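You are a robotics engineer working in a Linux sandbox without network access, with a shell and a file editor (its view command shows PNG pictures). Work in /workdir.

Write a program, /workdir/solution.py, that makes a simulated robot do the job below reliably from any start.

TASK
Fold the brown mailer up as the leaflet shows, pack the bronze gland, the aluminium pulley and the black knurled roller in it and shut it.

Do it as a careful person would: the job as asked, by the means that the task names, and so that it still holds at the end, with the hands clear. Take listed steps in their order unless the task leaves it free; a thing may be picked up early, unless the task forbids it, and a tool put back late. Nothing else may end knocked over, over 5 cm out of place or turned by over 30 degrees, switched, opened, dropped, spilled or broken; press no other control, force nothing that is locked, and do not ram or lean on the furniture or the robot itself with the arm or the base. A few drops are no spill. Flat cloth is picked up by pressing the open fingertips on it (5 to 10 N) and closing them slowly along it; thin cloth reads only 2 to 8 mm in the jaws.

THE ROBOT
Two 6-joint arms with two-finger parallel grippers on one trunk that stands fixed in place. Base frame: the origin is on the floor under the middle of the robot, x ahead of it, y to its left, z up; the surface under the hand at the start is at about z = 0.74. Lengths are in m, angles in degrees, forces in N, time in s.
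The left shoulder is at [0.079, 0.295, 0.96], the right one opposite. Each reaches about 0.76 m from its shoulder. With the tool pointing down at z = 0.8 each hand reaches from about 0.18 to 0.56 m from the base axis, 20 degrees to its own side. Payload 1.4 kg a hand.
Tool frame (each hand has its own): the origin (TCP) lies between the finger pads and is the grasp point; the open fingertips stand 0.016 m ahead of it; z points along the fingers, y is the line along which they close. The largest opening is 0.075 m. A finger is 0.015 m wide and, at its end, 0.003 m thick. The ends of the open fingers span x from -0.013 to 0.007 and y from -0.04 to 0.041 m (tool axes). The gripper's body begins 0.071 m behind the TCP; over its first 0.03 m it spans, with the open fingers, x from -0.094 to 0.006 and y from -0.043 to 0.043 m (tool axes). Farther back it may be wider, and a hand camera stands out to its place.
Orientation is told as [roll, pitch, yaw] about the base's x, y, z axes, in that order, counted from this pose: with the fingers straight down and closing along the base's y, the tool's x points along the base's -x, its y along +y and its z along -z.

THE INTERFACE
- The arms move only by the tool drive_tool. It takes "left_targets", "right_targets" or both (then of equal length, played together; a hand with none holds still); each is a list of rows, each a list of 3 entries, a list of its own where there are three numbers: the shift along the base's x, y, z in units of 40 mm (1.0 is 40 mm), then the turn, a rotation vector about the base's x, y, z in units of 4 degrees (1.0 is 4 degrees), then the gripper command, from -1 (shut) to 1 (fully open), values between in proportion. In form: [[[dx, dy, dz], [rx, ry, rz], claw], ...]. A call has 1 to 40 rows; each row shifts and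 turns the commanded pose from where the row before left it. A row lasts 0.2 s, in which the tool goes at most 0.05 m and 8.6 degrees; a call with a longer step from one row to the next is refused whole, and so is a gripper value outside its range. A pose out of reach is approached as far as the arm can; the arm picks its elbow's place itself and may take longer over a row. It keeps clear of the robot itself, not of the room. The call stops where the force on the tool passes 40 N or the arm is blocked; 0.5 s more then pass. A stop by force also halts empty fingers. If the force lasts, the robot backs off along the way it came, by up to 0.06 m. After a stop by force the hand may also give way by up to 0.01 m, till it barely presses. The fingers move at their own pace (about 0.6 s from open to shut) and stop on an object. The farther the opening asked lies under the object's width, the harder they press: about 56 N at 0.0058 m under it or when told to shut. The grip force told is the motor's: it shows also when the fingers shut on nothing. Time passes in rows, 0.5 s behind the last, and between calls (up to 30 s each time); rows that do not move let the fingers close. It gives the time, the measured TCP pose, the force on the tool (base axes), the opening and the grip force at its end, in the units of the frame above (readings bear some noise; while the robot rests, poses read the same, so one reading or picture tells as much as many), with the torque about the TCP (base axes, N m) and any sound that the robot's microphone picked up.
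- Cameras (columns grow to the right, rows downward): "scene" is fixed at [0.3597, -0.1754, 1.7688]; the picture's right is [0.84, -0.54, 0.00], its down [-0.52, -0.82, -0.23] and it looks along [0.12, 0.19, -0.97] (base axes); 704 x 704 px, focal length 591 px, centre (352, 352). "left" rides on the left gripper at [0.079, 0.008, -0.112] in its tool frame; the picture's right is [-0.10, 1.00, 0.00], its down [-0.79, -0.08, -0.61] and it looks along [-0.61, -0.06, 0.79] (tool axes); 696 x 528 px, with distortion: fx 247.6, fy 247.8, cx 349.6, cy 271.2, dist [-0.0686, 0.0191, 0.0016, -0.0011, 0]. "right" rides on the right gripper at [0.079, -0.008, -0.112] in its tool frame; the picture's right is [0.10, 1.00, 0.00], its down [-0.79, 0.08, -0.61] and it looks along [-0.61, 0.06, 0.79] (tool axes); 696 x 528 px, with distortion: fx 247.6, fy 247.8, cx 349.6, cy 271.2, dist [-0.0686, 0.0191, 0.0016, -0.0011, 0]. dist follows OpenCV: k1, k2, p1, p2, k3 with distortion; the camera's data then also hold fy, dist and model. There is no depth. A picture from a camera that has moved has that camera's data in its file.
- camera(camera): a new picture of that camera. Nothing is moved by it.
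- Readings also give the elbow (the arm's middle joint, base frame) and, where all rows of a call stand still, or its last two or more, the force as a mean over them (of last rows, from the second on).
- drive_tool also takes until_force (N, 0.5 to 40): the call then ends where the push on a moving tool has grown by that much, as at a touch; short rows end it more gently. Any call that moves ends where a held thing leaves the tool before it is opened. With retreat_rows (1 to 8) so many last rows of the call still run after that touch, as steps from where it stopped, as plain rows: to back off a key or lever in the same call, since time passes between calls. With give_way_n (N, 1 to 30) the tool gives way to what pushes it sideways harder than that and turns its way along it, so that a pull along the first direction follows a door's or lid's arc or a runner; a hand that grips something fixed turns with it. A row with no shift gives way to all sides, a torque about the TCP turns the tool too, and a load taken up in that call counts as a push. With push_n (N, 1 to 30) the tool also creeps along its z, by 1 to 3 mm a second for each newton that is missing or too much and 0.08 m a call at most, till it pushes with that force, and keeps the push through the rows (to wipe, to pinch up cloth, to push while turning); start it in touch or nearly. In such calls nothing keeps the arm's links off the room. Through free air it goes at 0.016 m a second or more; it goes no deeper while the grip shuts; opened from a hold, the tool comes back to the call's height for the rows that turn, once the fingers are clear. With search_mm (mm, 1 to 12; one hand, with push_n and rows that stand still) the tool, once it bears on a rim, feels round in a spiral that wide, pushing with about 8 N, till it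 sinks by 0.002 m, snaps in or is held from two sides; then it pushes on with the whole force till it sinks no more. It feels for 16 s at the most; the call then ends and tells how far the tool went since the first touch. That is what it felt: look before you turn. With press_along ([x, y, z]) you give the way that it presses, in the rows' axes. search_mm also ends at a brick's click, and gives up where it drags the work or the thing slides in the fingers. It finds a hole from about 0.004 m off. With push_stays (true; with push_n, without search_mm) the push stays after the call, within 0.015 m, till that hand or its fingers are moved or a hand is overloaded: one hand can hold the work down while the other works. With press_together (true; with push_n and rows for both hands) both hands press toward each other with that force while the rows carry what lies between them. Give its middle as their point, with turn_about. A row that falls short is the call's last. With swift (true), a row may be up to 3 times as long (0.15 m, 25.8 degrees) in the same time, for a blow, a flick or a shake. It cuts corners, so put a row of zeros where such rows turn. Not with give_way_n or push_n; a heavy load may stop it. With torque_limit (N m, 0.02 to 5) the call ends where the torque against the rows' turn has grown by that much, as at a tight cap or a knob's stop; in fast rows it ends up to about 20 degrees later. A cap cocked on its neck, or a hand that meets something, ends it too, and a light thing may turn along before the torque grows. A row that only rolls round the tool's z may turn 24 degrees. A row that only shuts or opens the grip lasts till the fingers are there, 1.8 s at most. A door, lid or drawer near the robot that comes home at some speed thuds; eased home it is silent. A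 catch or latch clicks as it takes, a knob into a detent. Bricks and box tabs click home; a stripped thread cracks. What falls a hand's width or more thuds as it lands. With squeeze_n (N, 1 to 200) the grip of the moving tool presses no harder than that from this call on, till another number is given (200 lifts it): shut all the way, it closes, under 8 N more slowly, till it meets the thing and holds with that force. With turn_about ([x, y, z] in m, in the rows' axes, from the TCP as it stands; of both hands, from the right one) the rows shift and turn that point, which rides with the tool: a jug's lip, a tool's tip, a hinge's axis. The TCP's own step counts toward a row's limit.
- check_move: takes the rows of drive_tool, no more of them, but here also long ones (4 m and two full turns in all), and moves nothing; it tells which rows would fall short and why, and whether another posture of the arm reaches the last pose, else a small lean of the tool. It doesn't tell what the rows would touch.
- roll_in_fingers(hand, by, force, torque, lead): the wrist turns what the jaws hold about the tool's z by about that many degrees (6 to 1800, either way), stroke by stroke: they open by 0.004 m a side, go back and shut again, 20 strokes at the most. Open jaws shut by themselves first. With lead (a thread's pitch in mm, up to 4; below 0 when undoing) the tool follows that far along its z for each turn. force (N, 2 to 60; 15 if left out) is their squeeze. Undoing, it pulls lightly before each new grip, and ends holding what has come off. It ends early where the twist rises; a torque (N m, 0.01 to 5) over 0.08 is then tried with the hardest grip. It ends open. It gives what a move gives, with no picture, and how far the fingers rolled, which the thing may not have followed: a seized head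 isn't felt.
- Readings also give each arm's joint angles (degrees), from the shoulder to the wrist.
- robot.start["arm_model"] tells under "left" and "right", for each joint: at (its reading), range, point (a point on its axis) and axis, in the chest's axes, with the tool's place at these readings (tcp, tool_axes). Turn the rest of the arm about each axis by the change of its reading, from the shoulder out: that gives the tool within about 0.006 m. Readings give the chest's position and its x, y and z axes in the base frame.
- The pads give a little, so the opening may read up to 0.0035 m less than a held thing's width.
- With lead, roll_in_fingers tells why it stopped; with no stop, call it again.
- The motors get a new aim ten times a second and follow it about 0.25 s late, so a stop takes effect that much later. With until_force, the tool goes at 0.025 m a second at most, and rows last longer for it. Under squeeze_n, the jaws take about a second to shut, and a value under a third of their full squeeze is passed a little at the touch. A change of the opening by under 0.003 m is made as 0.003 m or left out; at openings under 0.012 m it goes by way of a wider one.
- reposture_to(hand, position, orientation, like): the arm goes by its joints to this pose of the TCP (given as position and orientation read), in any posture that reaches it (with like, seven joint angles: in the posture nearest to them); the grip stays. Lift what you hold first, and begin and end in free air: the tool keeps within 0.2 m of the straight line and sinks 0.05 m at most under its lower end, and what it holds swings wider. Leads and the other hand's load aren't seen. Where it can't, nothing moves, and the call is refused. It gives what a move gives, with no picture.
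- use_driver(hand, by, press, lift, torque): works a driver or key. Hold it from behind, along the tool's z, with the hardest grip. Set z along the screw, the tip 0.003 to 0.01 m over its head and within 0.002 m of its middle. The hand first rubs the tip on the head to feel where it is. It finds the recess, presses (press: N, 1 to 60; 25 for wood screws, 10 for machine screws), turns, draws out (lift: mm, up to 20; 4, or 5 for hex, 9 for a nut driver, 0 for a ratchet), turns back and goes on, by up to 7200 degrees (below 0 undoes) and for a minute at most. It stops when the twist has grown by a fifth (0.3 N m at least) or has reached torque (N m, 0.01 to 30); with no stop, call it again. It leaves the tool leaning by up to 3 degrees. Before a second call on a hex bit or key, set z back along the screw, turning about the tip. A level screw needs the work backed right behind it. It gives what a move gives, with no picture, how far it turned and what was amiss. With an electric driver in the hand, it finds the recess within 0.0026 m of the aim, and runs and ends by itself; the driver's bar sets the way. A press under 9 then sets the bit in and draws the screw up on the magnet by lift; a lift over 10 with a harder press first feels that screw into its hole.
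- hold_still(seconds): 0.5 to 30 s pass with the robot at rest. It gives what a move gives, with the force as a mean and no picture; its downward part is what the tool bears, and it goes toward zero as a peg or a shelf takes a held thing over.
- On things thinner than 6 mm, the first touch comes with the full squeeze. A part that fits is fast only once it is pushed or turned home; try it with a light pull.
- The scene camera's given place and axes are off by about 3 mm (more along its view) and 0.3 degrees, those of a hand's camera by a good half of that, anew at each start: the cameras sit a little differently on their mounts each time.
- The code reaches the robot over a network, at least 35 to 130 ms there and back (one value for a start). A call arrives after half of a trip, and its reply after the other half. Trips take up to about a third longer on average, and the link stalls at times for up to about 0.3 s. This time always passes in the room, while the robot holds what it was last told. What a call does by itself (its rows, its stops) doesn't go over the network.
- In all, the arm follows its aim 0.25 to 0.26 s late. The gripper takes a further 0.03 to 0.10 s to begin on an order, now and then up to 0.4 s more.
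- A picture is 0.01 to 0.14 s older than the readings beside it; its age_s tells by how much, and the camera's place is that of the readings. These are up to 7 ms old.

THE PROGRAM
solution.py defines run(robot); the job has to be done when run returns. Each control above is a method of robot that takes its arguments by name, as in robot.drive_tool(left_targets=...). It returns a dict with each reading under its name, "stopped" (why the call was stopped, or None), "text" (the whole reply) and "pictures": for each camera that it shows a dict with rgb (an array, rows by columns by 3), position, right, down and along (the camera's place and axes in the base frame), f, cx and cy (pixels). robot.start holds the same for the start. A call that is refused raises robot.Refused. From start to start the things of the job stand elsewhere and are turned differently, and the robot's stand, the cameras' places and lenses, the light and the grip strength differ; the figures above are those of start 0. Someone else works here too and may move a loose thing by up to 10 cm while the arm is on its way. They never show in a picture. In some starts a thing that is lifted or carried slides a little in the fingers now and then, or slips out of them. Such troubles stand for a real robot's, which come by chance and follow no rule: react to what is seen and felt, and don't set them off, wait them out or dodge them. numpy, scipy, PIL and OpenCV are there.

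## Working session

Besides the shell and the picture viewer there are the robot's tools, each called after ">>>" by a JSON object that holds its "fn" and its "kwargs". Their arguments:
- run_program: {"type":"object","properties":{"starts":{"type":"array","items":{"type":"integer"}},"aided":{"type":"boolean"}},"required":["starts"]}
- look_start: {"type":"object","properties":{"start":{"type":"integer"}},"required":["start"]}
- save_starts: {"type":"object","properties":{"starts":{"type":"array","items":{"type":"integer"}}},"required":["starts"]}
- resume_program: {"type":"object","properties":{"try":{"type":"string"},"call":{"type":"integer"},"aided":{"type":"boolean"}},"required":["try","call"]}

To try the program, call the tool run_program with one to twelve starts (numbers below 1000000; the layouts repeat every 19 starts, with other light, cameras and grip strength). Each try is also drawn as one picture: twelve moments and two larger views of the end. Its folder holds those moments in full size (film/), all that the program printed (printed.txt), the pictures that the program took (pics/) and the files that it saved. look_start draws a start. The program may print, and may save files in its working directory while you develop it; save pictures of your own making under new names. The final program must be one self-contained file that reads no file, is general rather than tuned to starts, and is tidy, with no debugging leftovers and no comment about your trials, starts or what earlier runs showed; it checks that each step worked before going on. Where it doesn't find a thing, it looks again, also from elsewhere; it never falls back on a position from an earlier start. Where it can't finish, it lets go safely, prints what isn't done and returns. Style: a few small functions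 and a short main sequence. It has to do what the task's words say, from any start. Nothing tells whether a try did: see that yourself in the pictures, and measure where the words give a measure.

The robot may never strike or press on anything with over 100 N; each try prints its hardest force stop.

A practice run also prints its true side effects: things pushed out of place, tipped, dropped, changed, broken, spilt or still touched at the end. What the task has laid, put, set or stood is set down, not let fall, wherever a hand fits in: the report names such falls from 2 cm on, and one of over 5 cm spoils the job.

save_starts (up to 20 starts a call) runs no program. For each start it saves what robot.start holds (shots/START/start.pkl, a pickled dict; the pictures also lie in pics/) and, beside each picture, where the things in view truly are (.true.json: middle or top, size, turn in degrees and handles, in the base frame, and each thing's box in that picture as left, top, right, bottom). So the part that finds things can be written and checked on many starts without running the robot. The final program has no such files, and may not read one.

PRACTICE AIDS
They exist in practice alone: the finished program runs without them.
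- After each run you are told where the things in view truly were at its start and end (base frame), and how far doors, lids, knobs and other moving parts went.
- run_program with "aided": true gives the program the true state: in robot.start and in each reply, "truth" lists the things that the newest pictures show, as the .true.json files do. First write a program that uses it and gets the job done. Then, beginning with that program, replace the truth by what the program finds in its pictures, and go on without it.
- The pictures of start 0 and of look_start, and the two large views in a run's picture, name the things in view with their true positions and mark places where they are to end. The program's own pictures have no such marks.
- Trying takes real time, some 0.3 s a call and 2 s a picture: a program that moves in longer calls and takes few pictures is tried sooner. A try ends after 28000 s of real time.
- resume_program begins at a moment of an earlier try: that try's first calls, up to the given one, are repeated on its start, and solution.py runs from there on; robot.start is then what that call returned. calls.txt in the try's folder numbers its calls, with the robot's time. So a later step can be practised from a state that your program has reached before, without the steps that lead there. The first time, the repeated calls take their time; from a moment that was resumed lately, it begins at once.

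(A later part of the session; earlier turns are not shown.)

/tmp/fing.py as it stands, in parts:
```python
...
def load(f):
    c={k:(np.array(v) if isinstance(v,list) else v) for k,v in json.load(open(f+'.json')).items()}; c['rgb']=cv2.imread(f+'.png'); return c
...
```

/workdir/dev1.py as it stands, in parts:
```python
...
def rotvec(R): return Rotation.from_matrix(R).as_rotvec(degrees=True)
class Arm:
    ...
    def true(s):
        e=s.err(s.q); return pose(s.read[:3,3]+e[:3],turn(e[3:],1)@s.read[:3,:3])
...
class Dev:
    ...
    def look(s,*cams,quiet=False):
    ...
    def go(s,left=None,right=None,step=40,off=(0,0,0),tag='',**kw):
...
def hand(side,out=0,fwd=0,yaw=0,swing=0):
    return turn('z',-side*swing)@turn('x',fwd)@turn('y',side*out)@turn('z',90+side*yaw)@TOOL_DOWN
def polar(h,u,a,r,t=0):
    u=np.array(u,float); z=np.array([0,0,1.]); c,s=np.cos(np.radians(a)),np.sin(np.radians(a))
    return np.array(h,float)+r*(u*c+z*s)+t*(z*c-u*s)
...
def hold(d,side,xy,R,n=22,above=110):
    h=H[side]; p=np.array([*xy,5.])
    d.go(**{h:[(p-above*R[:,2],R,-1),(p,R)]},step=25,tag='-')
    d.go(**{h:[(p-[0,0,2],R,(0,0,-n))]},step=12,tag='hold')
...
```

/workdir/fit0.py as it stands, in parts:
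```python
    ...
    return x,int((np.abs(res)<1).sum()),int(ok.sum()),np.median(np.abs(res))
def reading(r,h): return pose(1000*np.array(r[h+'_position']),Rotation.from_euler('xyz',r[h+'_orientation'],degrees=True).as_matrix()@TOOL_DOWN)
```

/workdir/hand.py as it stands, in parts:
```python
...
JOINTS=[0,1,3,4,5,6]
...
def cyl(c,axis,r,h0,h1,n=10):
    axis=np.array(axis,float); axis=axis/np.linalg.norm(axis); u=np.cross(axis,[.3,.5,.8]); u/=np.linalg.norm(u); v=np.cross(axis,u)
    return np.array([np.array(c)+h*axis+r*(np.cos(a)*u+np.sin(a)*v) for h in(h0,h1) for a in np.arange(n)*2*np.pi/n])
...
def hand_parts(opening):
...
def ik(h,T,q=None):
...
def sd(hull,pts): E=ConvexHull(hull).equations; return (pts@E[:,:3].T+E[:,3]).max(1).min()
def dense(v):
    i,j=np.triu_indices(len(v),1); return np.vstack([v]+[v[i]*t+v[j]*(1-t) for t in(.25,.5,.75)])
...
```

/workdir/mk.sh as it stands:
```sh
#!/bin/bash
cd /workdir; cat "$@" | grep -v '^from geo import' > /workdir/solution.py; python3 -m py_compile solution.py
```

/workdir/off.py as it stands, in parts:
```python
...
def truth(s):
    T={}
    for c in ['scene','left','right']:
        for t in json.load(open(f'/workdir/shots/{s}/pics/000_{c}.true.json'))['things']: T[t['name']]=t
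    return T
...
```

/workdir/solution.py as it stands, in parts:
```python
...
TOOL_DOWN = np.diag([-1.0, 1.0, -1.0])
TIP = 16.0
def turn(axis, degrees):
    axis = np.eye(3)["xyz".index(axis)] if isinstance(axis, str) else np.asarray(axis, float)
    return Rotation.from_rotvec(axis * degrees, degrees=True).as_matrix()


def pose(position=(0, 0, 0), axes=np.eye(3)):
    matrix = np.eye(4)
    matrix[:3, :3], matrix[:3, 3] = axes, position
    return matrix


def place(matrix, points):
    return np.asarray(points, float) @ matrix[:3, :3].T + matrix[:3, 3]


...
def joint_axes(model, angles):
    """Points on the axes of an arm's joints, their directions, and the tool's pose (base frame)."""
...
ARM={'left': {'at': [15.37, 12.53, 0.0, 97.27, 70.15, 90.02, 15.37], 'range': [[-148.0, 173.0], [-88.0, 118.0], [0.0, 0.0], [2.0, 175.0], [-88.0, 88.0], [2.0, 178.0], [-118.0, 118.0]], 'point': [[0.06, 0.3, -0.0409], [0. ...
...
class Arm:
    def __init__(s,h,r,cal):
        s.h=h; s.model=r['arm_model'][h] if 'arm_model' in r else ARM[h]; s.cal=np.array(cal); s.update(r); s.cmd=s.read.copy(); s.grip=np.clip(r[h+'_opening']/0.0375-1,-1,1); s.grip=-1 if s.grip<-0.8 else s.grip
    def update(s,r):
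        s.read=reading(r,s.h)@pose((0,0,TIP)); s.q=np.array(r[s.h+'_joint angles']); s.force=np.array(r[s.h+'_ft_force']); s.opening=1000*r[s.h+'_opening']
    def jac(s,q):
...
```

>>> {"fn": "run_program", "kwargs": {"starts": [10], "aided": true}}

```text
start 10: the program ran to its end; ended at 35 s after 27 calls; force stops 0; side effects: parts mailer is still touched; parts mailer front is still touched; picture: runs/025_start10/film.png
truly, at the start (base frame, m): brown mailer middle [0.371, 0.037, 0.741], turned -101.0 degrees; bronze gland middle [0.336, 0.265, 0.748], turned -47.0 degrees; brown mailer inside top [0.375, 0.036, 0.743], turned -101.0 degrees; aluminium pulley middle [0.535, 0.243, 0.748], turned -148.0 degrees; black knurled roller middle [0.556, -0.235, 0.748], turned 101.0 degrees; brown mailer right outer wall middle [0.346, -0.092, 0.741], turned to -0.0 degrees (shut 90.0, open 0.0); brown mailer left front ear middle [0.31, 0.17, 0.741], turned to -0.0 degrees (shut 90.0, open 0.0); brown mailer right wall top middle [0.339, -0.128, 0.741], turned to 0.0 degrees (shut 90.0, open 0.0); brown mailer left outer wall middle [0.397, 0.166, 0.741], turned to -0.0 degrees (shut 90.0, open 0.0); brown mailer left wall top middle [0.404, 0.201, 0.741], turned to 0.0 degrees (shut 90.0, open 0.0); brown mailer right front ear middle [0.265, -0.064, 0.741], turned to -0.0 degrees (shut 90.0, open 0.0); brown mailer right inner wall middle [0.333, -0.163, 0.741], turned to 0.0 degrees (shut 90.0, open 0.0); brown mailer left inner wall middle [0.41, 0.236, 0.741], turned to 0.0 degrees (shut 90.0, open 0.0); brown mailer right back ear middle [0.433, -0.096, 0.741], turned to 0.0 degrees (shut 90.0, open 0.0); brown mailer left back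 ear middle [0.478, 0.137, 0.741], turned to 0.0 degrees (shut 90.0, open 0.0); brown mailer front wall middle [0.286, 0.053, 0.741], turned to 0.0 degrees (shut 90.0, open 0.0)
truly, at the end (base frame, m): brown mailer middle [0.371, 0.038, 0.742], turned -101.0 degrees; bronze gland middle [0.336, 0.265, 0.748], turned -48.0 degrees; brown mailer inside top [0.375, 0.037, 0.743], turned -101.0 degrees; aluminium pulley middle [0.535, 0.243, 0.748], turned -148.0 degrees; black knurled roller middle [0.556, -0.235, 0.748], turned 101.0 degrees; brown mailer front wall middle [0.286, 0.054, 0.744], turned to 4.0 degrees (shut 90.0, open 0.0); brown mailer left front ear middle [0.309, 0.17, 0.744], turned to 0.0 degrees (shut 90.0, open 0.0); brown mailer left outer wall middle [0.395, 0.167, 0.742], turned to 0.1 degrees (shut 90.0, open 0.0); brown mailer right inner wall middle [0.334, -0.162, 0.742], turned to 0.0 degrees (shut 90.0, open 0.0); brown mailer right wall top middle [0.34, -0.127, 0.742], turned to 0.0 degrees (shut 90.0, open 0.0); brown mailer right front ear middle [0.265, -0.063, 0.744], turned to 0.0 degrees (shut 90.0, open 0.0); brown mailer right outer wall middle [0.347, -0.091, 0.742], turned to 0.1 degrees (shut 90.0, open 0.0); brown mailer left wall top middle [0.402, 0.203, 0.742], turned to -0.0 degrees (shut 90.0, open 0.0); brown mailer back wall middle [0.457, 0.022, 0.742], turned to -0.0 degrees (shut 90.0, open 0.0); brown mailer left back ear middle [0.477, 0.139, 0.742], turned to 0.0 degrees (shut 90.0, open 0.0); brown mailer left inner wall middle [0.408, 0.238, 0.742], turned to -0.0 degrees (shut 90.0, open 0.0)
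truly, parts that move: brown mailer right outer wall turns from 90 (shut) to 0 (open) degrees: -0 at the start, -0 to 0.2 on the way, 0.1 at the end; brown mailer left front ear turns from 90 (shut) to 0 (open) degrees: -0 at the start, -0 to -0 on the way, 0 at the end; brown mailer right wall top turns from 90 (shut) to 0 (open) degrees: 0 at the start, 0 to 0 on the way, 0 at the end; brown mailer left outer wall turns from 90 (shut) to 0 (open) degrees: -0 at the start, -0 to 0.2 on the way, 0.1 at the end; brown mailer left wall top turns from 90 (shut) to 0 (open) degrees: 0 at the start, 0 to 0 on the way, -0 at the end; brown mailer right front ear turns from 90 (shut) to 0 (open) degrees: -0 at the start, -0 to -0 on the way, 0 at the end; brown mailer right inner wall turns from 90 (shut) to 0 (open) degrees: 0 at the start, 0 to 0 on the way, 0 at the end; brown mailer left inner wall turns from 90 (shut) to 0 (open) degrees: 0 at the start, 0 to 0 on the way, -0 at the end
 l [-29.8 -50.8   3.7] F[-0.   3.4 15. ] o75
  LOOK [0. 0.] -101.0 tilt 0 
 l [-30.2 -52.    3.3] F[-0.1 -0.3 16.9] o66
  LOOK [ 0. -2.] -101.0 tilt 0 
a=3 l [-31.5 -55.6   2.9] F[-0.3 -1.  15.4] o66
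    5.9 6.9 [-4.2  0.1  0. ]
a=6 l [-31.3 -55.3   3.4] F[-0.3 -1.1 14.2] o66
    8.6 6.9 [-6.8  0.1  0. ]
a=10 l [-30.8 -54.9   3.2] F[ 0.  -2.3 13.2] o66
    12.8 6.1 [-10.9   0.1  -0.1]
a=20 l [-29.5 -48.4   0.7] F[-0.6 -1.6  8.8] o49
    4.2 0.1 [-20.2  -0.1  -0.2]
a=30 l [-28.1 -47.   -3.4] F[ 0.5  0.8 10. ] o21
    4.1 0.0 [-29.9  -1.   -0.5]
a=40 l [-26.9 -48.   -4.6] F[ -6.7 -12.6  19.7] o0
    4.1 16.3 [-39.1  -0.4   0.9]
 l [-24.1 -47.4   4.8] F[2.  2.6 8.6] o75
  GAP left [49.7 -9.1 50. ]
 l [-30.5 -56.5   6.2] F[1.  0.7 1.1] o75 : row 2 (row 2: joint 4 at its end (1 is at the shoulder); short by 0.037 m and 0.0 degrees)
  LOOK [-1. -0.] -101.0 tilt 0 F=4
  LOOK [-1. -0.] -101.0 tilt 0 F=4
```

```bash
cd /workdir && cat > e.py <<'EOF'
def run(robot):
    d=Dev(robot,10)
    d.go(right=[([200,-60,110],hand(1,40,0,0))],tag='-')
    X=-30; at=(0,39,0); p=np.array([X,-47.5,3.]); P=24
    R=lambda a:hand(-1,0,-a,90)
    d.go(left=[(p+[0,0,60],R(-2),1),(p+[0,0,8],R(-2))],off=at,tag='-')
    d.go(left=[(p,R(-2)),(p,R(-2),(0,0,-P))],off=at,step=10); d.look('right')
    d.go(left=[(p,R(-2),-1,(0,0,-P))],off=at,squeeze_n=13); d.look('right')
    for a in (3,8,12,16,20,25,30,35):
        o=d.arm['left'].opening
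        d.go(left=[(p,R(a),(0,3,-P),dict(M=(-0.25,0,0)))],off=(0,o/2+2,0),step=10,tag=f'a={a}'); d.look('right',quiet=True); print('   ',d.A['F'],d.r['left_grip_force'],rotvec((np.linalg.inv(d.M)@d.arm['left'].true())[:3,:3]@R(0).T))
    d.look('left','right')
    d.go(left=[(p,R(a),1,(0,0,-6))],off=at); d.go(left=[(p,R(a)),(p+[0,0,40],R(a)),(p+[0,0,80],R(0))],off=at); d.look('left','right')
    robot.hold_still(seconds=10); d.look('left','right')
EOF
./mk.sh geo.py fit0.py cal.py dev1.py e.py
```

```text
(no output)
```

>>> {"fn": "run_program", "kwargs": {"starts": [10], "aided": true}}

```text
start 10: the program ran to its end; ended at 39 s after 31 calls; force stops 0; side effects: none; picture: runs/026_start10/film.png
truly, at the start (base frame, m): brown mailer middle [0.371, 0.037, 0.741], turned -101.0 degrees; bronze gland middle [0.336, 0.265, 0.748], turned -47.0 degrees; brown mailer inside top [0.375, 0.036, 0.743], turned -101.0 degrees; aluminium pulley middle [0.535, 0.243, 0.748], turned -148.0 degrees; black knurled roller middle [0.556, -0.235, 0.748], turned 101.0 degrees; brown mailer right outer wall middle [0.346, -0.092, 0.741], turned to -0.0 degrees (shut 90.0, open 0.0); brown mailer left front ear middle [0.31, 0.17, 0.741], turned to -0.0 degrees (shut 90.0, open 0.0); brown mailer right wall top middle [0.339, -0.128, 0.741], turned to 0.0 degrees (shut 90.0, open 0.0); brown mailer left outer wall middle [0.397, 0.166, 0.741], turned to -0.0 degrees (shut 90.0, open 0.0); brown mailer left wall top middle [0.404, 0.201, 0.741], turned to 0.0 degrees (shut 90.0, open 0.0); brown mailer right front ear middle [0.265, -0.064, 0.741], turned to -0.0 degrees (shut 90.0, open 0.0); brown mailer right inner wall middle [0.333, -0.163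, 0.741], turned to 0.0 degrees (shut 90.0, open 0.0); brown mailer left inner wall middle [0.41, 0.236, 0.741], turned to 0.0 degrees (shut 90.0, open 0.0); brown mailer right back ear middle [0.433, -0.096, 0.741], turned to 0.0 degrees (shut 90.0, open 0.0); brown mailer left back ear middle [0.478, 0.137, 0.741], turned to 0.0 degrees (shut 90.0, open 0.0); brown mailer front wall middle [0.286, 0.053, 0.741], turned to 0.0 degrees (shut 90.0, open 0.0)
truly, at the end (base frame, m): brown mailer middle [0.372, 0.036, 0.742], turned -101.0 degrees; bronze gland middle [0.336, 0.265, 0.748], turned -47.0 degrees; brown mailer inside top [0.376, 0.036, 0.743], turned -101.0 degrees; aluminium pulley middle [0.535, 0.243, 0.748], turned -148.0 degrees; black knurled roller middle [0.556, -0.235, 0.748], turned 101.0 degrees; brown mailer front wall middle [0.288, 0.053, 0.749], turned to 13.3 degrees (shut 90.0, open 0.0); brown mailer left front ear middle [0.312, 0.169, 0.749], turned to 0.0 degrees (shut 90.0, open 0.0); brown mailer right inner wall middle [0.333, -0.163, 0.742], turned to -0.0 degrees (shut 90.0, open 0.0); brown mailer right wall top middle [0.34, -0.128, 0.742], turned to -0.0 degrees (shut 90.0, open 0.0); brown mailer right front ear middle [0.266, -0.064, 0.749], turned to 0.0 degrees (shut 90.0, open 0.0); brown mailer right outer wall middle [0.347, -0.093, 0.742], turned to 0.1 degrees (shut 90.0, open 0.0); brown mailer left outer wall middle [0.397, 0.165, 0.742], turned to 0.0 degrees (shut 90.0, open 0.0); brown mailer left wall top middle [0.404, 0.201, 0.742], turned to -0.0 degrees (shut 90.0, open 0.0); brown mailer back wall middle [0.458, 0.02, 0.742], turned to -0.0 degrees (shut 90.0, open 0.0); brown mailer right back ear middle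 [0.433, -0.097, 0.742], turned to 0.0 degrees (shut 90.0, open 0.0); brown mailer left inner wall middle [0.411, 0.236, 0.742], turned to -0.0 degrees (shut 90.0, open 0.0)
truly, parts that move: brown mailer right outer wall turns from 90 (shut) to 0 (open) degrees: -0 at the start, -0 to 0.1 on the way, 0.1 at the end; brown mailer left front ear turns from 90 (shut) to 0 (open) degrees: -0 at the start, -0 to -0 on the way, 0 at the end; brown mailer right wall top turns from 90 (shut) to 0 (open) degrees: 0 at the start, 0 to 0 on the way, -0 at the end; brown mailer left outer wall turns from 90 (shut) to 0 (open) degrees: -0 at the start, -0 to -0 on the way, 0 at the end; brown mailer left wall top turns from 90 (shut) to 0 (open) degrees: 0 at the start, 0 to 0 on the way, -0 at the end; brown mailer right front ear turns from 90 (shut) to 0 (open) degrees: -0 at the start, -0 to -0 on the way, 0 at the end; brown mailer right inner wall turns from 90 (shut) to 0 (open) degrees: 0 at the start, 0 to 0 on the way, -0 at the end; brown mailer left inner wall turns from 90 (shut) to 0 (open) degrees: 0 at the start, 0 to 0 on the way, -0 at the end
 l [-30.4 -51.7   2.1] F[-0.7  0.2 22.6] o75
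  LOOK [0. 0.] -101.0 tilt 0 
 l [-31.3 -51.4   1.3] F[-0.4  0.6 22.6] o70
  LOOK [0. 0.] -101.0 tilt 0 
a=3 l [-30.6 -49.    2.3] F[ 0.  -3.2 23. ] o70
    4.9 13.0 [-3.1  0.5  0.1]
a=8 l [-30.4 -48.8   2.4] F[-0.9 -4.7 23.4] o70
    9.8 12.2 [-7.5  0.6  0.1]
a=12 l [-30.3 -48.4   2.3] F[-1.1 -4.  23.4] o70
    14.4 10.5 [-11.7   0.5   0.1]
a=16 l [-29.9 -48.3   2.5] F[-1.6 -5.5 22.6] o69
    18.9 9.3 [-15.7   0.5   0. ]
a=20 l [-30.  -47.8   2.4] F[ 0.6 -4.7 22.3] o69
    22.9 8.1 [-19.3   0.4  -0. ]
a=25 l [-29.7 -48.    2. ] F[-0.7 -3.9 23.2] o68
    28.4 8.6 [-24.7   0.3  -0.1]
a=30 l [-29.3 -50.6   1.2] F[ 1.1 -1.2 22.5] o62
    32.1 14.8 [-30.5   0.3  -0.1]
a=35 l [-29.4 -52.4   2.2] F[-0.1 -5.2 22.2] o62
    37.2 14.4 [-35.6   0.6  -0.4]
  LOOK [1. 1.] -101.0 tilt 0 F=37
 l [-30.8 -54.3   5.3] F[1.5 2.4 6.9] o75
 l [-29.5 -47.3  81.9] F[1.6 1.4 0.5] o75
  LOOK [1. 1.] -101.0 tilt 0 F=13
  LOOK [1. 1.] -101.0 tilt 0 F=13
```

```bash
cd /workdir
cat >> dev1.py <<'EOF'
def pinch_lift(d,X=-30,to=35,P=24,S=13):
    at=(0,39,0); p=np.array([X,-46,3.]); R=lambda a:hand(-1,0,-a,90)
    d.go(left=[(p+[0,0,60],R(-2),1),(p+[0,0,8],R(-2))],off=at,tag='-')
    d.go(left=[(p,R(-2)),(p,R(-2),(0,0,-P))],off=at,step=10,tag='-')
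    d.go(left=[(p,R(-2),-1,(0,0,-P))],off=at,squeeze_n=S,tag='-'); o=d.arm['left'].opening
    d.go(left=[(p,R(a),(0,3,-P),dict(M=(-0.25,0,0))) for a in np.linspace(3,to,6)],off=(0,o/2+2,0),step=10,tag='rolled'); d.look('left')
    d.go(left=[(p,R(to),1,(0,0,-6))],off=at,squeeze_n=200,tag='-'); d.look('left'); d.go(left=[(p,R(to)),(p+[0,0,40],R(to)),(p+[0,0,80],R(0))],off=at,tag='-'); d.look('left')
EOF
cat > e.py <<'EOF'
def run(robot):
    d=Dev(robot,10)
    d.go(right=[([200,-60,110],hand(1,40,0,0))],tag='-')
    pinch_lift(d)
    X=-65; h=(X,-54,0); u=(0,-1,0)
    Rf=lambda a:hand(-1,np.interp(a,[0,80],[15,25]),np.interp(a,[20,60,106,150],[12,20,25,45]),90)
    d.go(left=[([X,-135,70],Rf(0),-1)],tag='-')
    hold(d,1,(20,35),hand(1,35,-10,0),above=70,n=20)
    d.go(left=[([X,-132,2],Rf(0))],step=15,tag='-')
    C=lambda a:(polar(h,u,a,np.interp(a,[0,60],[68,50]),-3),Rf(a),polar((0,0,0),u,a,-np.interp(a,[0,60],[6,0]),np.interp(a,[0,20],[0,3.5])))
    last=2
    for top in (50,70,90,110,130):
        d.go(left=[C(a) for a in np.arange(last,top+1,4)],step=6,tag=f'a={top}'); d.look('left','right')
        last=max(2,top-60) if top>50 else 2
        d.go(left=[C(a)[:2] for a in np.arange(top,last,-8)],step=8,tag='-'); d.look('left','right')
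    robot.hold_still(seconds=20); d.look('left','right')
EOF
./mk.sh geo.py fit0.py cal.py dev1.py e.py
```

```text
(no output)
```

>>> {"fn": "run_program", "kwargs": {"starts": [10], "aided": true}}

```text
start 10: the program ran to its end; ended at 97 s after 47 calls; force stops 0; side effects: parts mailer is still touched; picture: runs/027_start10/film.png
truly, at the start (base frame, m): brown mailer middle [0.371, 0.037, 0.741], turned -101.0 degrees; bronze gland middle [0.336, 0.265, 0.748], turned -47.0 degrees; brown mailer inside top [0.375, 0.036, 0.743], turned -101.0 degrees; aluminium pulley middle [0.535, 0.243, 0.748], turned -148.0 degrees; black knurled roller middle [0.556, -0.235, 0.748], turned 101.0 degrees; brown mailer right outer wall middle [0.346, -0.092, 0.741], turned to -0.0 degrees (shut 90.0, open 0.0); brown mailer left front ear middle [0.31, 0.17, 0.741], turned to -0.0 degrees (shut 90.0, open 0.0); brown mailer right wall top middle [0.339, -0.128, 0.741], turned to 0.0 degrees (shut 90.0, open 0.0); brown mailer left outer wall middle [0.397, 0.166, 0.741], turned to -0.0 degrees (shut 90.0, open 0.0); brown mailer left wall top middle [0.404, 0.201, 0.741], turned to 0.0 degrees (shut 90.0, open 0.0); brown mailer right front ear middle [0.265, -0.064, 0.741], turned to -0.0 degrees (shut 90.0, open 0.0); brown mailer right inner wall middle [0.333, -0.163, 0.741], turned to 0.0 degrees (shut 90.0, open 0.0); brown mailer left inner wall middle [0.41, 0.236, 0.741], turned to 0.0 degrees (shut 90.0, open 0.0); brown mailer right back ear middle [0.433, -0.096, 0.741], turned to 0.0 degrees (shut 90.0, open 0.0); brown mailer left back ear middle [0.478, 0.137, 0.741], turned to 0.0 degrees (shut 90.0, open 0.0); brown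 mailer front wall middle [0.286, 0.053, 0.741], turned to 0.0 degrees (shut 90.0, open 0.0)
truly, at the end (base frame, m): brown mailer middle [0.389, 0.039, 0.741], turned -109.0 degrees; bronze gland middle [0.336, 0.265, 0.748], turned -47.0 degrees; brown mailer inside top [0.393, 0.038, 0.743], turned -109.0 degrees; aluminium pulley middle [0.535, 0.243, 0.748], turned -148.0 degrees; black knurled roller middle [0.556, -0.235, 0.748], turned 101.0 degrees; brown mailer back wall middle [0.471, 0.011, 0.742], turned to 0.0 degrees (shut 90.0, open 0.0); brown mailer front wall middle [0.309, 0.066, 0.753], turned to 20.7 degrees (shut 90.0, open 0.0); brown mailer left front ear middle [0.348, 0.178, 0.753], turned to 0.0 degrees (shut 90.0, open 0.0); brown mailer right back ear middle [0.431, -0.101, 0.742], turned to 0.1 degrees (shut 90.0, open 0.0); brown mailer right outer wall middle [0.346, -0.086, 0.742], turned to 0.3 degrees (shut 90.0, open 0.0); brown mailer left outer wall middle [0.431, 0.163, 0.742], turned to 0.2 degrees (shut 90.0, open 0.0); brown mailer right wall top middle [0.334, -0.12, 0.742], turned to 0.0 degrees (shut 90.0, open 0.0); brown mailer lid middle [0.552, -0.017, 0.742], turned to -0.0 degrees (shut 90.0, open 0.0); brown mailer right front ear middle [0.271, -0.046, 0.753], turned to 0.0 degrees (shut 90.0, open 0.0); brown mailer right lid wing middle [0.516, -0.122, 0.742], turned to 0.0 degrees (shut 90.0, open 0.0); brown mailer left back ear middle [0.508, 0.123, 0.742], turned to 0.0 degrees (shut 90.0, open 0.0)
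truly, parts that move: brown mailer right outer wall turns from 90 (shut) to 0 (open) degrees: -0 at the start, -0 to 0.3 on the way, 0.3 at the end; brown mailer left front ear turns from 90 (shut) to 0 (open) degrees: -0 at the start, -0 to -0 on the way, 0 at the end; brown mailer right wall top turns from 90 (shut) to 0 (open) degrees: 0 at the start, 0 to 0 on the way, 0 at the end; brown mailer left outer wall turns from 90 (shut) to 0 (open) degrees: -0 at the start, -0 to 0.3 on the way, 0.2 at the end; brown mailer left wall top turns from 90 (shut) to 0 (open) degrees: 0 at the start, 0 to 0 on the way, -0 at the end; brown mailer right front ear turns from 90 (shut) to 0 (open) degrees: -0 at the start, -0 to -0 on the way, 0 at the end; brown mailer right inner wall turns from 90 (shut) to 0 (open) degrees: 0 at the start, 0 to 0 on the way, -0 at the end; brown mailer left inner wall turns from 90 (shut) to 0 (open) degrees: 0 at the start, 0 to 0 on the way, 0 at the end
rolled l [-28.5 -36.6  -6.7] F[ 0.8  0.1 20.3] o38
  LOOK [1. 2.] -101.0 tilt 0 F=14
  LOOK [1. 1.] -101.0 tilt 0 F=14
  LOOK [1. 1.] -101.0 tilt 0 F=14
hold r [24.7 33.   1.9] F[ 2.8 -0.9 21.3] o0
a=50 l [-65.4 -97.1  35.6] F[-0.1 -3.8 -1.2] o0
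  LOOK [-0.  7.] -104.0 tilt 1 B=1 F=36
  LOOK [-0.  7.] -104.0 tilt 0 F=16
a=70 l [-68.1 -87.3  39.9] F[ 0.7 -3.5  0.1] o0
  LOOK [-2. 12.] -106.0 tilt 1 B=1 F=39
  LOOK [-2. 12.] -106.0 tilt 0 F=18
a=90 l [-66.7 -76.6  43.2] F[-1.5 -8.6  4.1] o0
  LOOK [-5. 17.] -109.0 tilt 0 F=44
  LOOK [-5. 17.] -109.0 tilt 0 F=21
a=110 l [-62.9 -19.3  61.8] F[ 0.2 -0.4  1.2] o0
  LOOK [-5. 17.] -109.0 tilt 0 F=21
  LOOK [-5. 17.] -109.0 tilt 0 F=21
a=130 l [-67.2 -17.3  44.3] F[-0.3 -0.1  1.3] o0
  LOOK [-5. 17.] -109.0 tilt 0 F=21
  LOOK [-5. 17.] -109.0 tilt 0 F=21
  LOOK [-5. 17.] -109.0 tilt 0 F=21
```

```bash
cd /workdir && cat > e.py <<'EOF'
def run(robot):
    d=Dev(robot,10); Y=80
    d.go(left=[([-200,0,110],hand(-1,40,0,0))],tag='-')
    R=lambda a:hand(1,-a,0,0); s=-np.sign(R(0)[0,1]); at=(0,39*s,0); p=np.array([76,Y,3.]); P=16
    d.go(right=[(p+[0,0,60],R(-2),1),(p+[0,0,8],R(-2))],off=at,tag='-')
    d.go(right=[(p,R(-2)),(p,R(-2),(0,0,-P))],off=at,step=10,tag='-')
    d.go(right=[(p,R(-2),-1,(0,0,-P))],off=at,squeeze_n=7,tag='-'); o=d.arm['right'].opening
    d.go(right=[(p,R(a),(0,0,-P)) for a in np.linspace(3,30,6)],off=(0,s*(o/2+2),0),step=10,tag='rolled'); d.look('right','left')
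    d.go(right=[(p,R(30),1,(0,0,-6))],off=at,squeeze_n=200,tag='-'); d.go(right=[(p,R(30)),(p+[0,0,50],R(30)),(p+[30,0,80],R(0))],off=at,tag='-'); d.look('right','left')
    h=(95,Y,1.5); u=(1,0,0); Rf=lambda a:hand(1,np.interp(a,[90,130],[50,10]),0,0)
    d.go(right=[([180,Y,60],Rf(0),-1)],tag='-')
    hold(d,-1,(10,70),hand(-1,40,0,0),above=70,n=15)
    d.go(right=[([155,Y,3],Rf(0))],step=15,tag='-')
    C=lambda a,f=1.5:(polar(h,u,a,40,-3.5),Rf(a),polar((0,0,0),u,a,0,f))
    last=10
    for top in (40,60,80,100,120,140,160,175):
        d.go(right=[C(a) for a in np.linspace(last,top,8)],step=8,tag='-'); d.look('left','right',quiet=True); a=d.A['rbe']
        last=max(10,top*.6-20)
        d.go(right=[C(a,0) for a in np.linspace(top,last,6)],step=10,tag='-'); d.look('left','right',quiet=True); print(top,a,d.A['rbe'])
    robot.hold_still(seconds=30); d.look('left','right'); print(d.A['rbe'])
EOF
./mk.sh geo.py fit0.py cal.py dev1.py e.py
```

```text
(no output)
```

>>> {"fn": "run_program", "kwargs": {"starts": [10], "aided": true}}

```text
start 10: the program ran to its end; ended at 30 s after 22 calls; force stops 1, the hardest at 42 N; side effects: parts mailer is still touched; parts mailer left back ear is still touched; picture: runs/028_start10/film.png
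truly, at the start (base frame, m): brown mailer middle [0.371, 0.037, 0.741], turned -101.0 degrees; bronze gland middle [0.336, 0.265, 0.748], turned -47.0 degrees; brown mailer inside top [0.375, 0.036, 0.743], turned -101.0 degrees; aluminium pulley middle [0.535, 0.243, 0.748], turned -148.0 degrees; black knurled roller middle [0.556, -0.235, 0.748], turned 101.0 degrees; brown mailer right outer wall middle [0.346, -0.092, 0.741], turned to -0.0 degrees (shut 90.0, open 0.0); brown mailer left front ear middle [0.31, 0.17, 0.741], turned to -0.0 degrees (shut 90.0, open 0.0); brown mailer right wall top middle [0.339, -0.128, 0.741], turned to 0.0 degrees (shut 90.0, open 0.0); brown mailer left outer wall middle [0.397, 0.166, 0.741], turned to -0.0 degrees (shut 90.0, open 0.0); brown mailer left wall top middle [0.404, 0.201, 0.741], turned to 0.0 degrees (shut 90.0, open 0.0); brown mailer right front ear middle [0.265, -0.064, 0.741], turned to -0.0 degrees (shut 90.0, open 0.0); brown mailer right inner wall middle [0.333, -0.163, 0.741], turned to 0.0 degrees (shut 90.0, open 0.0); brown mailer left inner wall middle [0.41, 0.236, 0.741], turned to 0.0 degrees (shut 90.0, open 0.0); brown mailer right back ear middle [0.433, -0.096, 0.741], turned to 0.0 degrees (shut 90.0, open 0.0); brown mailer left back ear middle [0.478, 0.137, 0.741], turned to 0.0 degrees (shut 90.0, open 0.0); brown mailer front wall middle [0.286, 0.053, 0.741], turned to 0.0 degrees (shut 90.0, open 0.0)
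truly, at the end (base frame, m): brown mailer middle [0.327, -0.072, 0.741], turned -96.0 degrees; bronze gland middle [0.336, 0.265, 0.748], turned -48.0 degrees; brown mailer inside top [0.331, -0.073, 0.743], turned -96.0 degrees; aluminium pulley middle [0.537, 0.243, 0.748], turned -151.0 degrees; black knurled roller middle [0.556, -0.235, 0.748], turned 101.0 degrees; brown mailer left back ear middle [0.426, 0.036, 0.742], turned to 0.0 degrees (shut 90.0, open 0.0); brown mailer right back ear middle [0.399, -0.2, 0.743], turned to 3.2 degrees (shut 90.0, open 0.0); brown mailer right outer wall middle [0.313, -0.203, 0.742], turned to 0.0 degrees (shut 90.0, open 0.0); brown mailer left lid wing middle [0.511, 0.019, 0.742], turned to 0.0 degrees (shut 90.0, open 0.0); brown mailer right wall top middle [0.309, -0.239, 0.742], turned to 0.0 degrees (shut 90.0, open 0.0); brown mailer left outer wall middle [0.342, 0.058, 0.742], turned to 0.0 degrees (shut 90.0, open 0.0); brown mailer right inner wall middle [0.305, -0.275, 0.742], turned to 0.0 degrees (shut 90.0, open 0.0); brown mailer back wall middle [0.414, -0.082, 0.741], turned to -0.0 degrees (shut 90.0, open 0.0); brown mailer left wall top middle [0.346, 0.094, 0.742], turned to 0.0 degrees (shut 90.0, open 0.0); brown mailer right lid wing middle [0.486, -0.202, 0.742], turned to 0.1 degrees (shut 90.0, open 0.0); brown mailer right front ear middle [0.229, -0.181, 0.742], turned to 0.0 degrees (shut 90.0, open 0.0)
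truly, parts that move: brown mailer right outer wall turns from 90 (shut) to 0 (open) degrees: -0 at the start, -0 to -0 on the way, 0 at the end; brown mailer left front ear turns from 90 (shut) to 0 (open) degrees: -0 at the start, -0 to -0 on the way, 0 at the end; brown mailer right wall top turns from 90 (shut) to 0 (open) degrees: 0 at the start, 0 to 0 on the way, 0 at the end; brown mailer left outer wall turns from 90 (shut) to 0 (open) degrees: -0 at the start, -0 to -0 on the way, 0 at the end; brown mailer left wall top turns from 90 (shut) to 0 (open) degrees: 0 at the start, 0 to 0 on the way, 0 at the end; brown mailer right front ear turns from 90 (shut) to 0 (open) degrees: -0 at the start, -0 to -0 on the way, 0 at the end; brown mailer right inner wall turns from 90 (shut) to 0 (open) degrees: 0 at the start, 0 to 0 on the way, 0 at the end; brown mailer left inner wall turns from 90 (shut) to 0 (open) degrees: 0 at the start, 0 to 0 on the way, -0 at the end
rolled r [ 39.6 109.7   9.8] F[ 8.9 -8.4 23.7] o49 : row 7 (row 7: the arm can't take that pose from this posture; short by 0.004 m and 1.0 degrees)
  LOOK [-13.  17.] -100.0 tilt 0 rbe=4
- r [ 19.6 130.5   1.9] F[ 8.7 -9.4 25.6] o74 : row 1 (row 1: joint 4 at its end (1 is at the shoulder); short by 0.006 m and 2.0 degrees)
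- r [ 23.1 126.2   1.5] F[-2.4  3.3 18.3] o75 : row 1 (row 1: joint 4 at its end (1 is at the shoulder); short by 0.009 m and 3.0 degrees)
  LOOK [-52.  48.] -101.0 tilt 0 rbe=4
  GAP right [58.9 47.5 57.5]
hold l [ 7.  68.9  1.4] F[ 0.3  0.7 15.9] o0
  STOP stopped in row 6 (right hand): the force on the tool passed its limit at 42 N (the readings are from after the stop); the commanded pose is now the measured one
  LOOK [115. -22.] -96.0 tilt 0 rbe=3
```

```bash
cd /workdir
cat > dry.py <<'EOF'
import sys,pickle,importlib.util,io,contextlib,traceback
from hand import *
from off import truth
from fit0 import reading
class Fake:
    class Refused(Exception): pass
    def __init__(s,n):
        s.start=pickle.load(open(f'/workdir/shots/{n%19}/start.pkl','rb')); s.truth=list(truth(n%19).values()); s.start['truth']=s.truth
        s.T={h:reading(s.start,h) for h in('left','right')}; s.q={h:np.array(s.start[h+'_joint angles']) for h in s.T}; s.g={h:1 for h in s.T}; s.n=0; s.t=0
    def reply(s):
        r=dict(s.start,stopped=None,text='',time=s.t)
        for h,T in s.T.items():
            r[h+'_position']=list(T[:3,3]/1000); r[h+'_orientation']=list(Rotation.from_matrix(T[:3,:3]@TOOL_DOWN).as_euler('xyz',degrees=True)); r[h+'_joint angles']=list(s.q[h]); r[h+'_opening']=(s.g[h]+1)*.0375; r[h+'_ft_force']=[0,0,9.]
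        return r
    def camera(s,camera): return s.reply()
    def hold_still(s,seconds): return s.reply()
    def drive_tool(s,left_targets=None,right_targets=None,**kw):
        rows={h:v for h,v in(('left',left_targets),('right',right_targets)) if v}; s.n+=1; W={}; N=len(list(rows.values())[0]); s.t+=N*.2+.6
        def note(k,v,i,extra=''):
            if k not in W or v<W[k][0]: W[k]=(v,f'{k}={v:.0f}@{i+1}/{N}{extra}')
        for i in range(N):
            for h,v in rows.items():
                d,r,g=v[i]; T=s.T[h]; s.T[h]=pose(T[:3,3]+40*np.array(d),turn(r,4)@T[:3,:3]); s.g[h]=g
                if np.linalg.norm(d)>1.25 or np.linalg.norm(r)>2.15: note('STEP',0,i)
                s.q[h],e=ik(h,s.T[h]@pose((0,0,TIP)),s.q[h]); lim=np.array(ARM[h]['range']); m=np.minimum(s.q[h]-lim[:,0],lim[:,1]-s.q[h])[JOINTS]
                if e>1: note(h[0]+' UNREACH',-e,i,f' J{m.argmin()+1}')
                elif m.min()<4: note(h[0]+f' J{m.argmin()+1}',m.min(),i)
            if i%3 and i<N-1: continue
            A={}
            for h in s.T:
                A[h]={n:place(s.T[h],v) for n,v in hand_parts((s.g[h]+1)*37.5).items() if n[:2] not in('f1','f3')}; P,Ax,_=joint_axes(ARM[h],s.q[h])
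                A[h].update(drum=cyl(P[5],Ax[5],34,-5,47),j4=cyl(P[4],Ax[4],34,-35,35))
                if h in rows:
                    for k,v in A[h].items():
                        v=dense(v); d=min(np.where((v[:,2]>800)&(v[:,2]<890),v[:,0]-178,99).min(),np.where((v[:,2]>890)&(abs(v[:,1])<200),v[:,0]-150,99).min())
                        if d<8: note(h[0]+' keepout',d,i,' '+k)
            for a,v in A['left'].items():
                for b,u in A['right'].items():
                    if np.linalg.norm(v.mean(0)-u.mean(0))<140:
                        d=min(sd(v,dense(u)),sd(u,dense(v)))
                        if d<8: note('hands',d,i,f' {a}-{b}')
        if W:
            ln=[f.lineno-s.base for f in traceback.extract_stack() if f.filename.endswith('solution.py') and f.name!='go']
            print(f'call {s.n} e.py:{ln}',*[v[1] for v in W.values()],sep='  ',file=sys.stderr)
        return s.reply()
spec=importlib.util.spec_from_file_location('sol','/workdir/solution.py'); m=importlib.util.module_from_spec(spec); spec.loader.exec_module(m)
f=Fake(int(sys.argv[1])); f.base=len(open('solution.py').readlines())-len(open('e.py').readlines())
with contextlib.redirect_stdout(io.StringIO()): m.run(f)
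print('dry ok',f.n,'calls',round(f.t),'s')
EOF
time python3 dry.py 10
```

```text
dry ok 27 calls 63 scall 5 e.py:[8]  r UNREACH=-10@11/11 J4
call 6 e.py:[9]  r UNREACH=-29@2/2 J4
call 7 e.py:[9]  r UNREACH=-57@3/7 J4  r J4=3@4/7

real	0m1.445s
user	0m1.563s
sys	0m0.044s
```

```bash
cd /workdir && cat > e.py <<'EOF'
def run(robot):
    d=Dev(robot,10); Y=80
    h=(95,Y,1.5); u=(1,0,0); Rf=lambda a:hand(1,np.interp(a,[0,10,40,90,130],[12,12,50,50,15]),0,0)
    d.go(right=[([160,Y,100],Rf(0),-1)],tag='-')
    hold(d,-1,(0,75),hand(-1,40,0,0),above=70,n=20)
    d.go(right=[([155,Y,12],Rf(0)),([153,Y,0],Rf(0),(0,0,-1)),([147,Y,0],Rf(0),(0,0,-1)),([147,Y,0],Rf(0),(-5,0,-1))],step=10,tag='-')
    d.go(right=[(polar(h,u,a,52,-1.5),Rf(0),polar((0,0,0),u,a,-5,1.5)) for a in(3,10,20,30,40)],step=8,tag='-'); d.look('left','right')
    d.go(right=[(polar(h,u,40,62),Rf(0)),([175,Y,40],Rf(40)),([160,Y,3],Rf(40))],step=15,tag='-'); d.look('left','right')
    Rf2=lambda a:Rf(max(a,40))
    C=lambda a,f=1.5:(polar(h,u,a,42,-3.5),Rf2(a),polar((0,0,0),u,a,0,f))
    last=10
    for top in (50,70,90,110,130,150,170):
        d.go(right=[C(a) for a in np.linspace(last,top,8)],step=8,tag='-'); d.look('left','right',quiet=True); a=d.A['rbe']
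        last=max(10,top*.6-25)
        d.go(right=[C(a,0) for a in np.linspace(top,last,6)],step=10,tag='-'); d.look('left','right',quiet=True); print(top,a,d.A['rbe'])
    robot.hold_still(seconds=30); d.look('left','right'); print(d.A['rbe'])
EOF
./mk.sh geo.py fit0.py cal.py dev1.py e.py; python3 dry.py 10
```

```text
dry ok 20 calls 54 s
```

>>> {"fn": "run_program", "kwargs": {"starts": [10], "aided": true}}

```text
start 10: the program ran to its end; ended at 89 s after 55 calls; force stops 0; side effects: parts mailer back is still touched; picture: runs/029_start10/film.png
truly, at the start (base frame, m): brown mailer middle [0.371, 0.037, 0.741], turned -101.0 degrees; bronze gland middle [0.336, 0.265, 0.748], turned -47.0 degrees; brown mailer inside top [0.375, 0.036, 0.743], turned -101.0 degrees; aluminium pulley middle [0.535, 0.243, 0.748], turned -148.0 degrees; black knurled roller middle [0.556, -0.235, 0.748], turned 101.0 degrees; brown mailer right outer wall middle [0.346, -0.092, 0.741], turned to -0.0 degrees (shut 90.0, open 0.0); brown mailer left front ear middle [0.31, 0.17, 0.741], turned to -0.0 degrees (shut 90.0, open 0.0); brown mailer right wall top middle [0.339, -0.128, 0.741], turned to 0.0 degrees (shut 90.0, open 0.0); brown mailer left outer wall middle [0.397, 0.166, 0.741], turned to -0.0 degrees (shut 90.0, open 0.0); brown mailer left wall top middle [0.404, 0.201, 0.741], turned to 0.0 degrees (shut 90.0, open 0.0); brown mailer right front ear middle [0.265, -0.064, 0.741], turned to -0.0 degrees (shut 90.0, open 0.0); brown mailer right inner wall middle [0.333, -0.163, 0.741], turned to 0.0 degrees (shut 90.0, open 0.0); brown mailer left inner wall middle [0.41, 0.236, 0.741], turned to 0.0 degrees (shut 90.0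, open 0.0); brown mailer right back ear middle [0.433, -0.096, 0.741], turned to 0.0 degrees (shut 90.0, open 0.0); brown mailer left back ear middle [0.478, 0.137, 0.741], turned to 0.0 degrees (shut 90.0, open 0.0); brown mailer front wall middle [0.286, 0.053, 0.741], turned to 0.0 degrees (shut 90.0, open 0.0)
truly, at the end (base frame, m): brown mailer middle [0.371, 0.037, 0.742], turned -101.0 degrees; bronze gland middle [0.336, 0.265, 0.748], turned -47.0 degrees; brown mailer inside top [0.375, 0.036, 0.743], turned -101.0 degrees; aluminium pulley middle [0.535, 0.243, 0.748], turned -148.0 degrees; black knurled roller middle [0.556, -0.235, 0.748], turned 101.0 degrees; brown mailer back wall middle [0.457, 0.02, 0.741], turned to -0.0 degrees (shut 90.0, open 0.0); brown mailer right back ear middle [0.433, -0.096, 0.742], turned to 0.0 degrees (shut 90.0, open 0.0); brown mailer right outer wall middle [0.346, -0.092, 0.742], turned to 0.0 degrees (shut 90.0, open 0.0); brown mailer lid middle [0.541, 0.004, 0.741], turned to 0.0 degrees (shut 90.0, open 0.0); brown mailer right wall top middle [0.339, -0.128, 0.742], turned to -0.0 degrees (shut 90.0, open 0.0); brown mailer left back ear middle [0.478, 0.137, 0.742], turned to 0.0 degrees (shut 90.0, open 0.0); brown mailer right lid wing middle [0.519, -0.106, 0.742], turned to 0.0 degrees (shut 90.0, open 0.0); brown mailer right inner wall middle [0.333, -0.163, 0.742], turned to -0.0 degrees (shut 90.0, open 0.0); brown mailer left lid wing middle [0.562, 0.113, 0.742], turned to 0.0 degrees (shut 90.0, open 0.0); brown mailer left outer wall middle [0.397, 0.166, 0.742], turned to 0.0 degrees (shut 90.0, open 0.0); brown mailer front wall middle [0.286, 0.053, 0.742], turned to -0.0 degrees (shut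 90.0, open 0.0)
truly, parts that move: brown mailer right outer wall turns from 90 (shut) to 0 (open) degrees: -0 at the start, -0 to -0 on the way, 0 at the end; brown mailer left front ear turns from 90 (shut) to 0 (open) degrees: -0 at the start, -0 to -0 on the way, -0 at the end; brown mailer right wall top turns from 90 (shut) to 0 (open) degrees: 0 at the start, 0 to 0 on the way, -0 at the end; brown mailer left outer wall turns from 90 (shut) to 0 (open) degrees: -0 at the start, -0 to -0 on the way, 0 at the end; brown mailer left wall top turns from 90 (shut) to 0 (open) degrees: 0 at the start, 0 to 0 on the way, 0 at the end; brown mailer right front ear turns from 90 (shut) to 0 (open) degrees: -0 at the start, -0 to -0 on the way, -0 at the end; brown mailer right inner wall turns from 90 (shut) to 0 (open) degrees: 0 at the start, 0 to 0 on the way, -0 at the end; brown mailer left inner wall turns from 90 (shut) to 0 (open) degrees: 0 at the start, 0 to 0 on the way, 0 at the end
hold l [-3.4 74.2  0.3] F[-0.8 -1.6 18.8] o0
  LOOK [0. 0.] -101.0 tilt 0 
  LOOK [0. 0.] -101.0 tilt 0 
50 0.0 0.0
70 0.0 0.0
90 0.0 0.0
110 0.0 0.0
130 0.0 0.0
150 0.0 0.0
170 0.0 0.0
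  LOOK [0. 0.] -101.0 tilt 0 
0.0
```

```bash
cd /workdir
cat > e.py <<'EOF'
def run(robot):
    d=Dev(robot,10); Y=80
    d.go(right=[([260,40,110],hand(1,40,0,0))],tag='-')
    R=lambda a:hand(-1,a,0,0); s=-np.sign(R(0)[0,1]); at=(0,39*s,0); p=np.array([76,Y,3.]); P=14
    d.go(left=[(p+[0,0,60],R(-2),1),(p+[0,0,8],R(-2))],off=at,tag='-')
    d.go(left=[(p,R(-2)),(p,R(-2),(0,0,-P))],off=at,step=10,tag='-')
    d.go(left=[(p,R(-2),-1,(0,0,-P))],off=at,squeeze_n=8,tag='-'); o=d.arm['left'].opening
    d.go(left=[(p,R(a),(0,0,-P)) for a in np.linspace(3,35,6)],off=(0,s*(o/2+2),0),step=10,tag='rolled'); d.look('right','left')
    d.go(left=[(p,R(35),1,(0,0,-6))],off=at,squeeze_n=200,tag='-'); d.go(left=[(p,R(35)),(p+[0,0,60],R(35))],off=at,tag='-'); d.look('right','left')
    h=(95,Y,1.5); u=(1,0,0); Rf=lambda a:hand(1,np.interp(a,[90,130],[50,15]),0,0)
    hold(d,-1,(0,75),hand(-1,40,0,0),above=70,n=20)
    d.go(right=[([180,Y,60],Rf(0),-1),([160,Y,3],Rf(0))],step=15,tag='-')
    C=lambda a,f=1.5:(polar(h,u,a,42,-3.5),Rf(a),polar((0,0,0),u,a,0,f))
    last=10
    for top in (50,70,90,110,130,150,170):
        d.go(right=[C(a) for a in np.linspace(last,top,8)],step=8,tag='-'); d.look('left','right',quiet=True); a=d.A['rbe']
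        last=max(10,top*.6-25)
        d.go(right=[C(a,0) for a in np.linspace(top,last,6)],step=10,tag='-'); d.look('left','right',quiet=True); print(top,a,d.A['rbe'])
    robot.hold_still(seconds=30); d.look('left','right'); print(d.A['rbe'])
EOF
./mk.sh geo.py fit0.py cal.py dev1.py e.py; python3 dry.py 10
```

```text
dry ok 24 calls 58 scall 2 e.py:[5]  l UNREACH=-21@9/10 J4
call 3 e.py:[6]  l UNREACH=-21@6/6 J3
call 4 e.py:[7]  l UNREACH=-21@1/1 J3
call 5 e.py:[8]  l UNREACH=-126@8/11 J2  l J3=0@7/11
call 6 e.py:[9]  l UNREACH=-151@2/2 J2
call 7 e.py:[9]  l UNREACH=-234@3/3 J2
call 8 e.py:[11, -19]  l UNREACH=-228@1/10 J2
call 9 e.py:[11, -18]  l UNREACH=-136@1/8 J2
```

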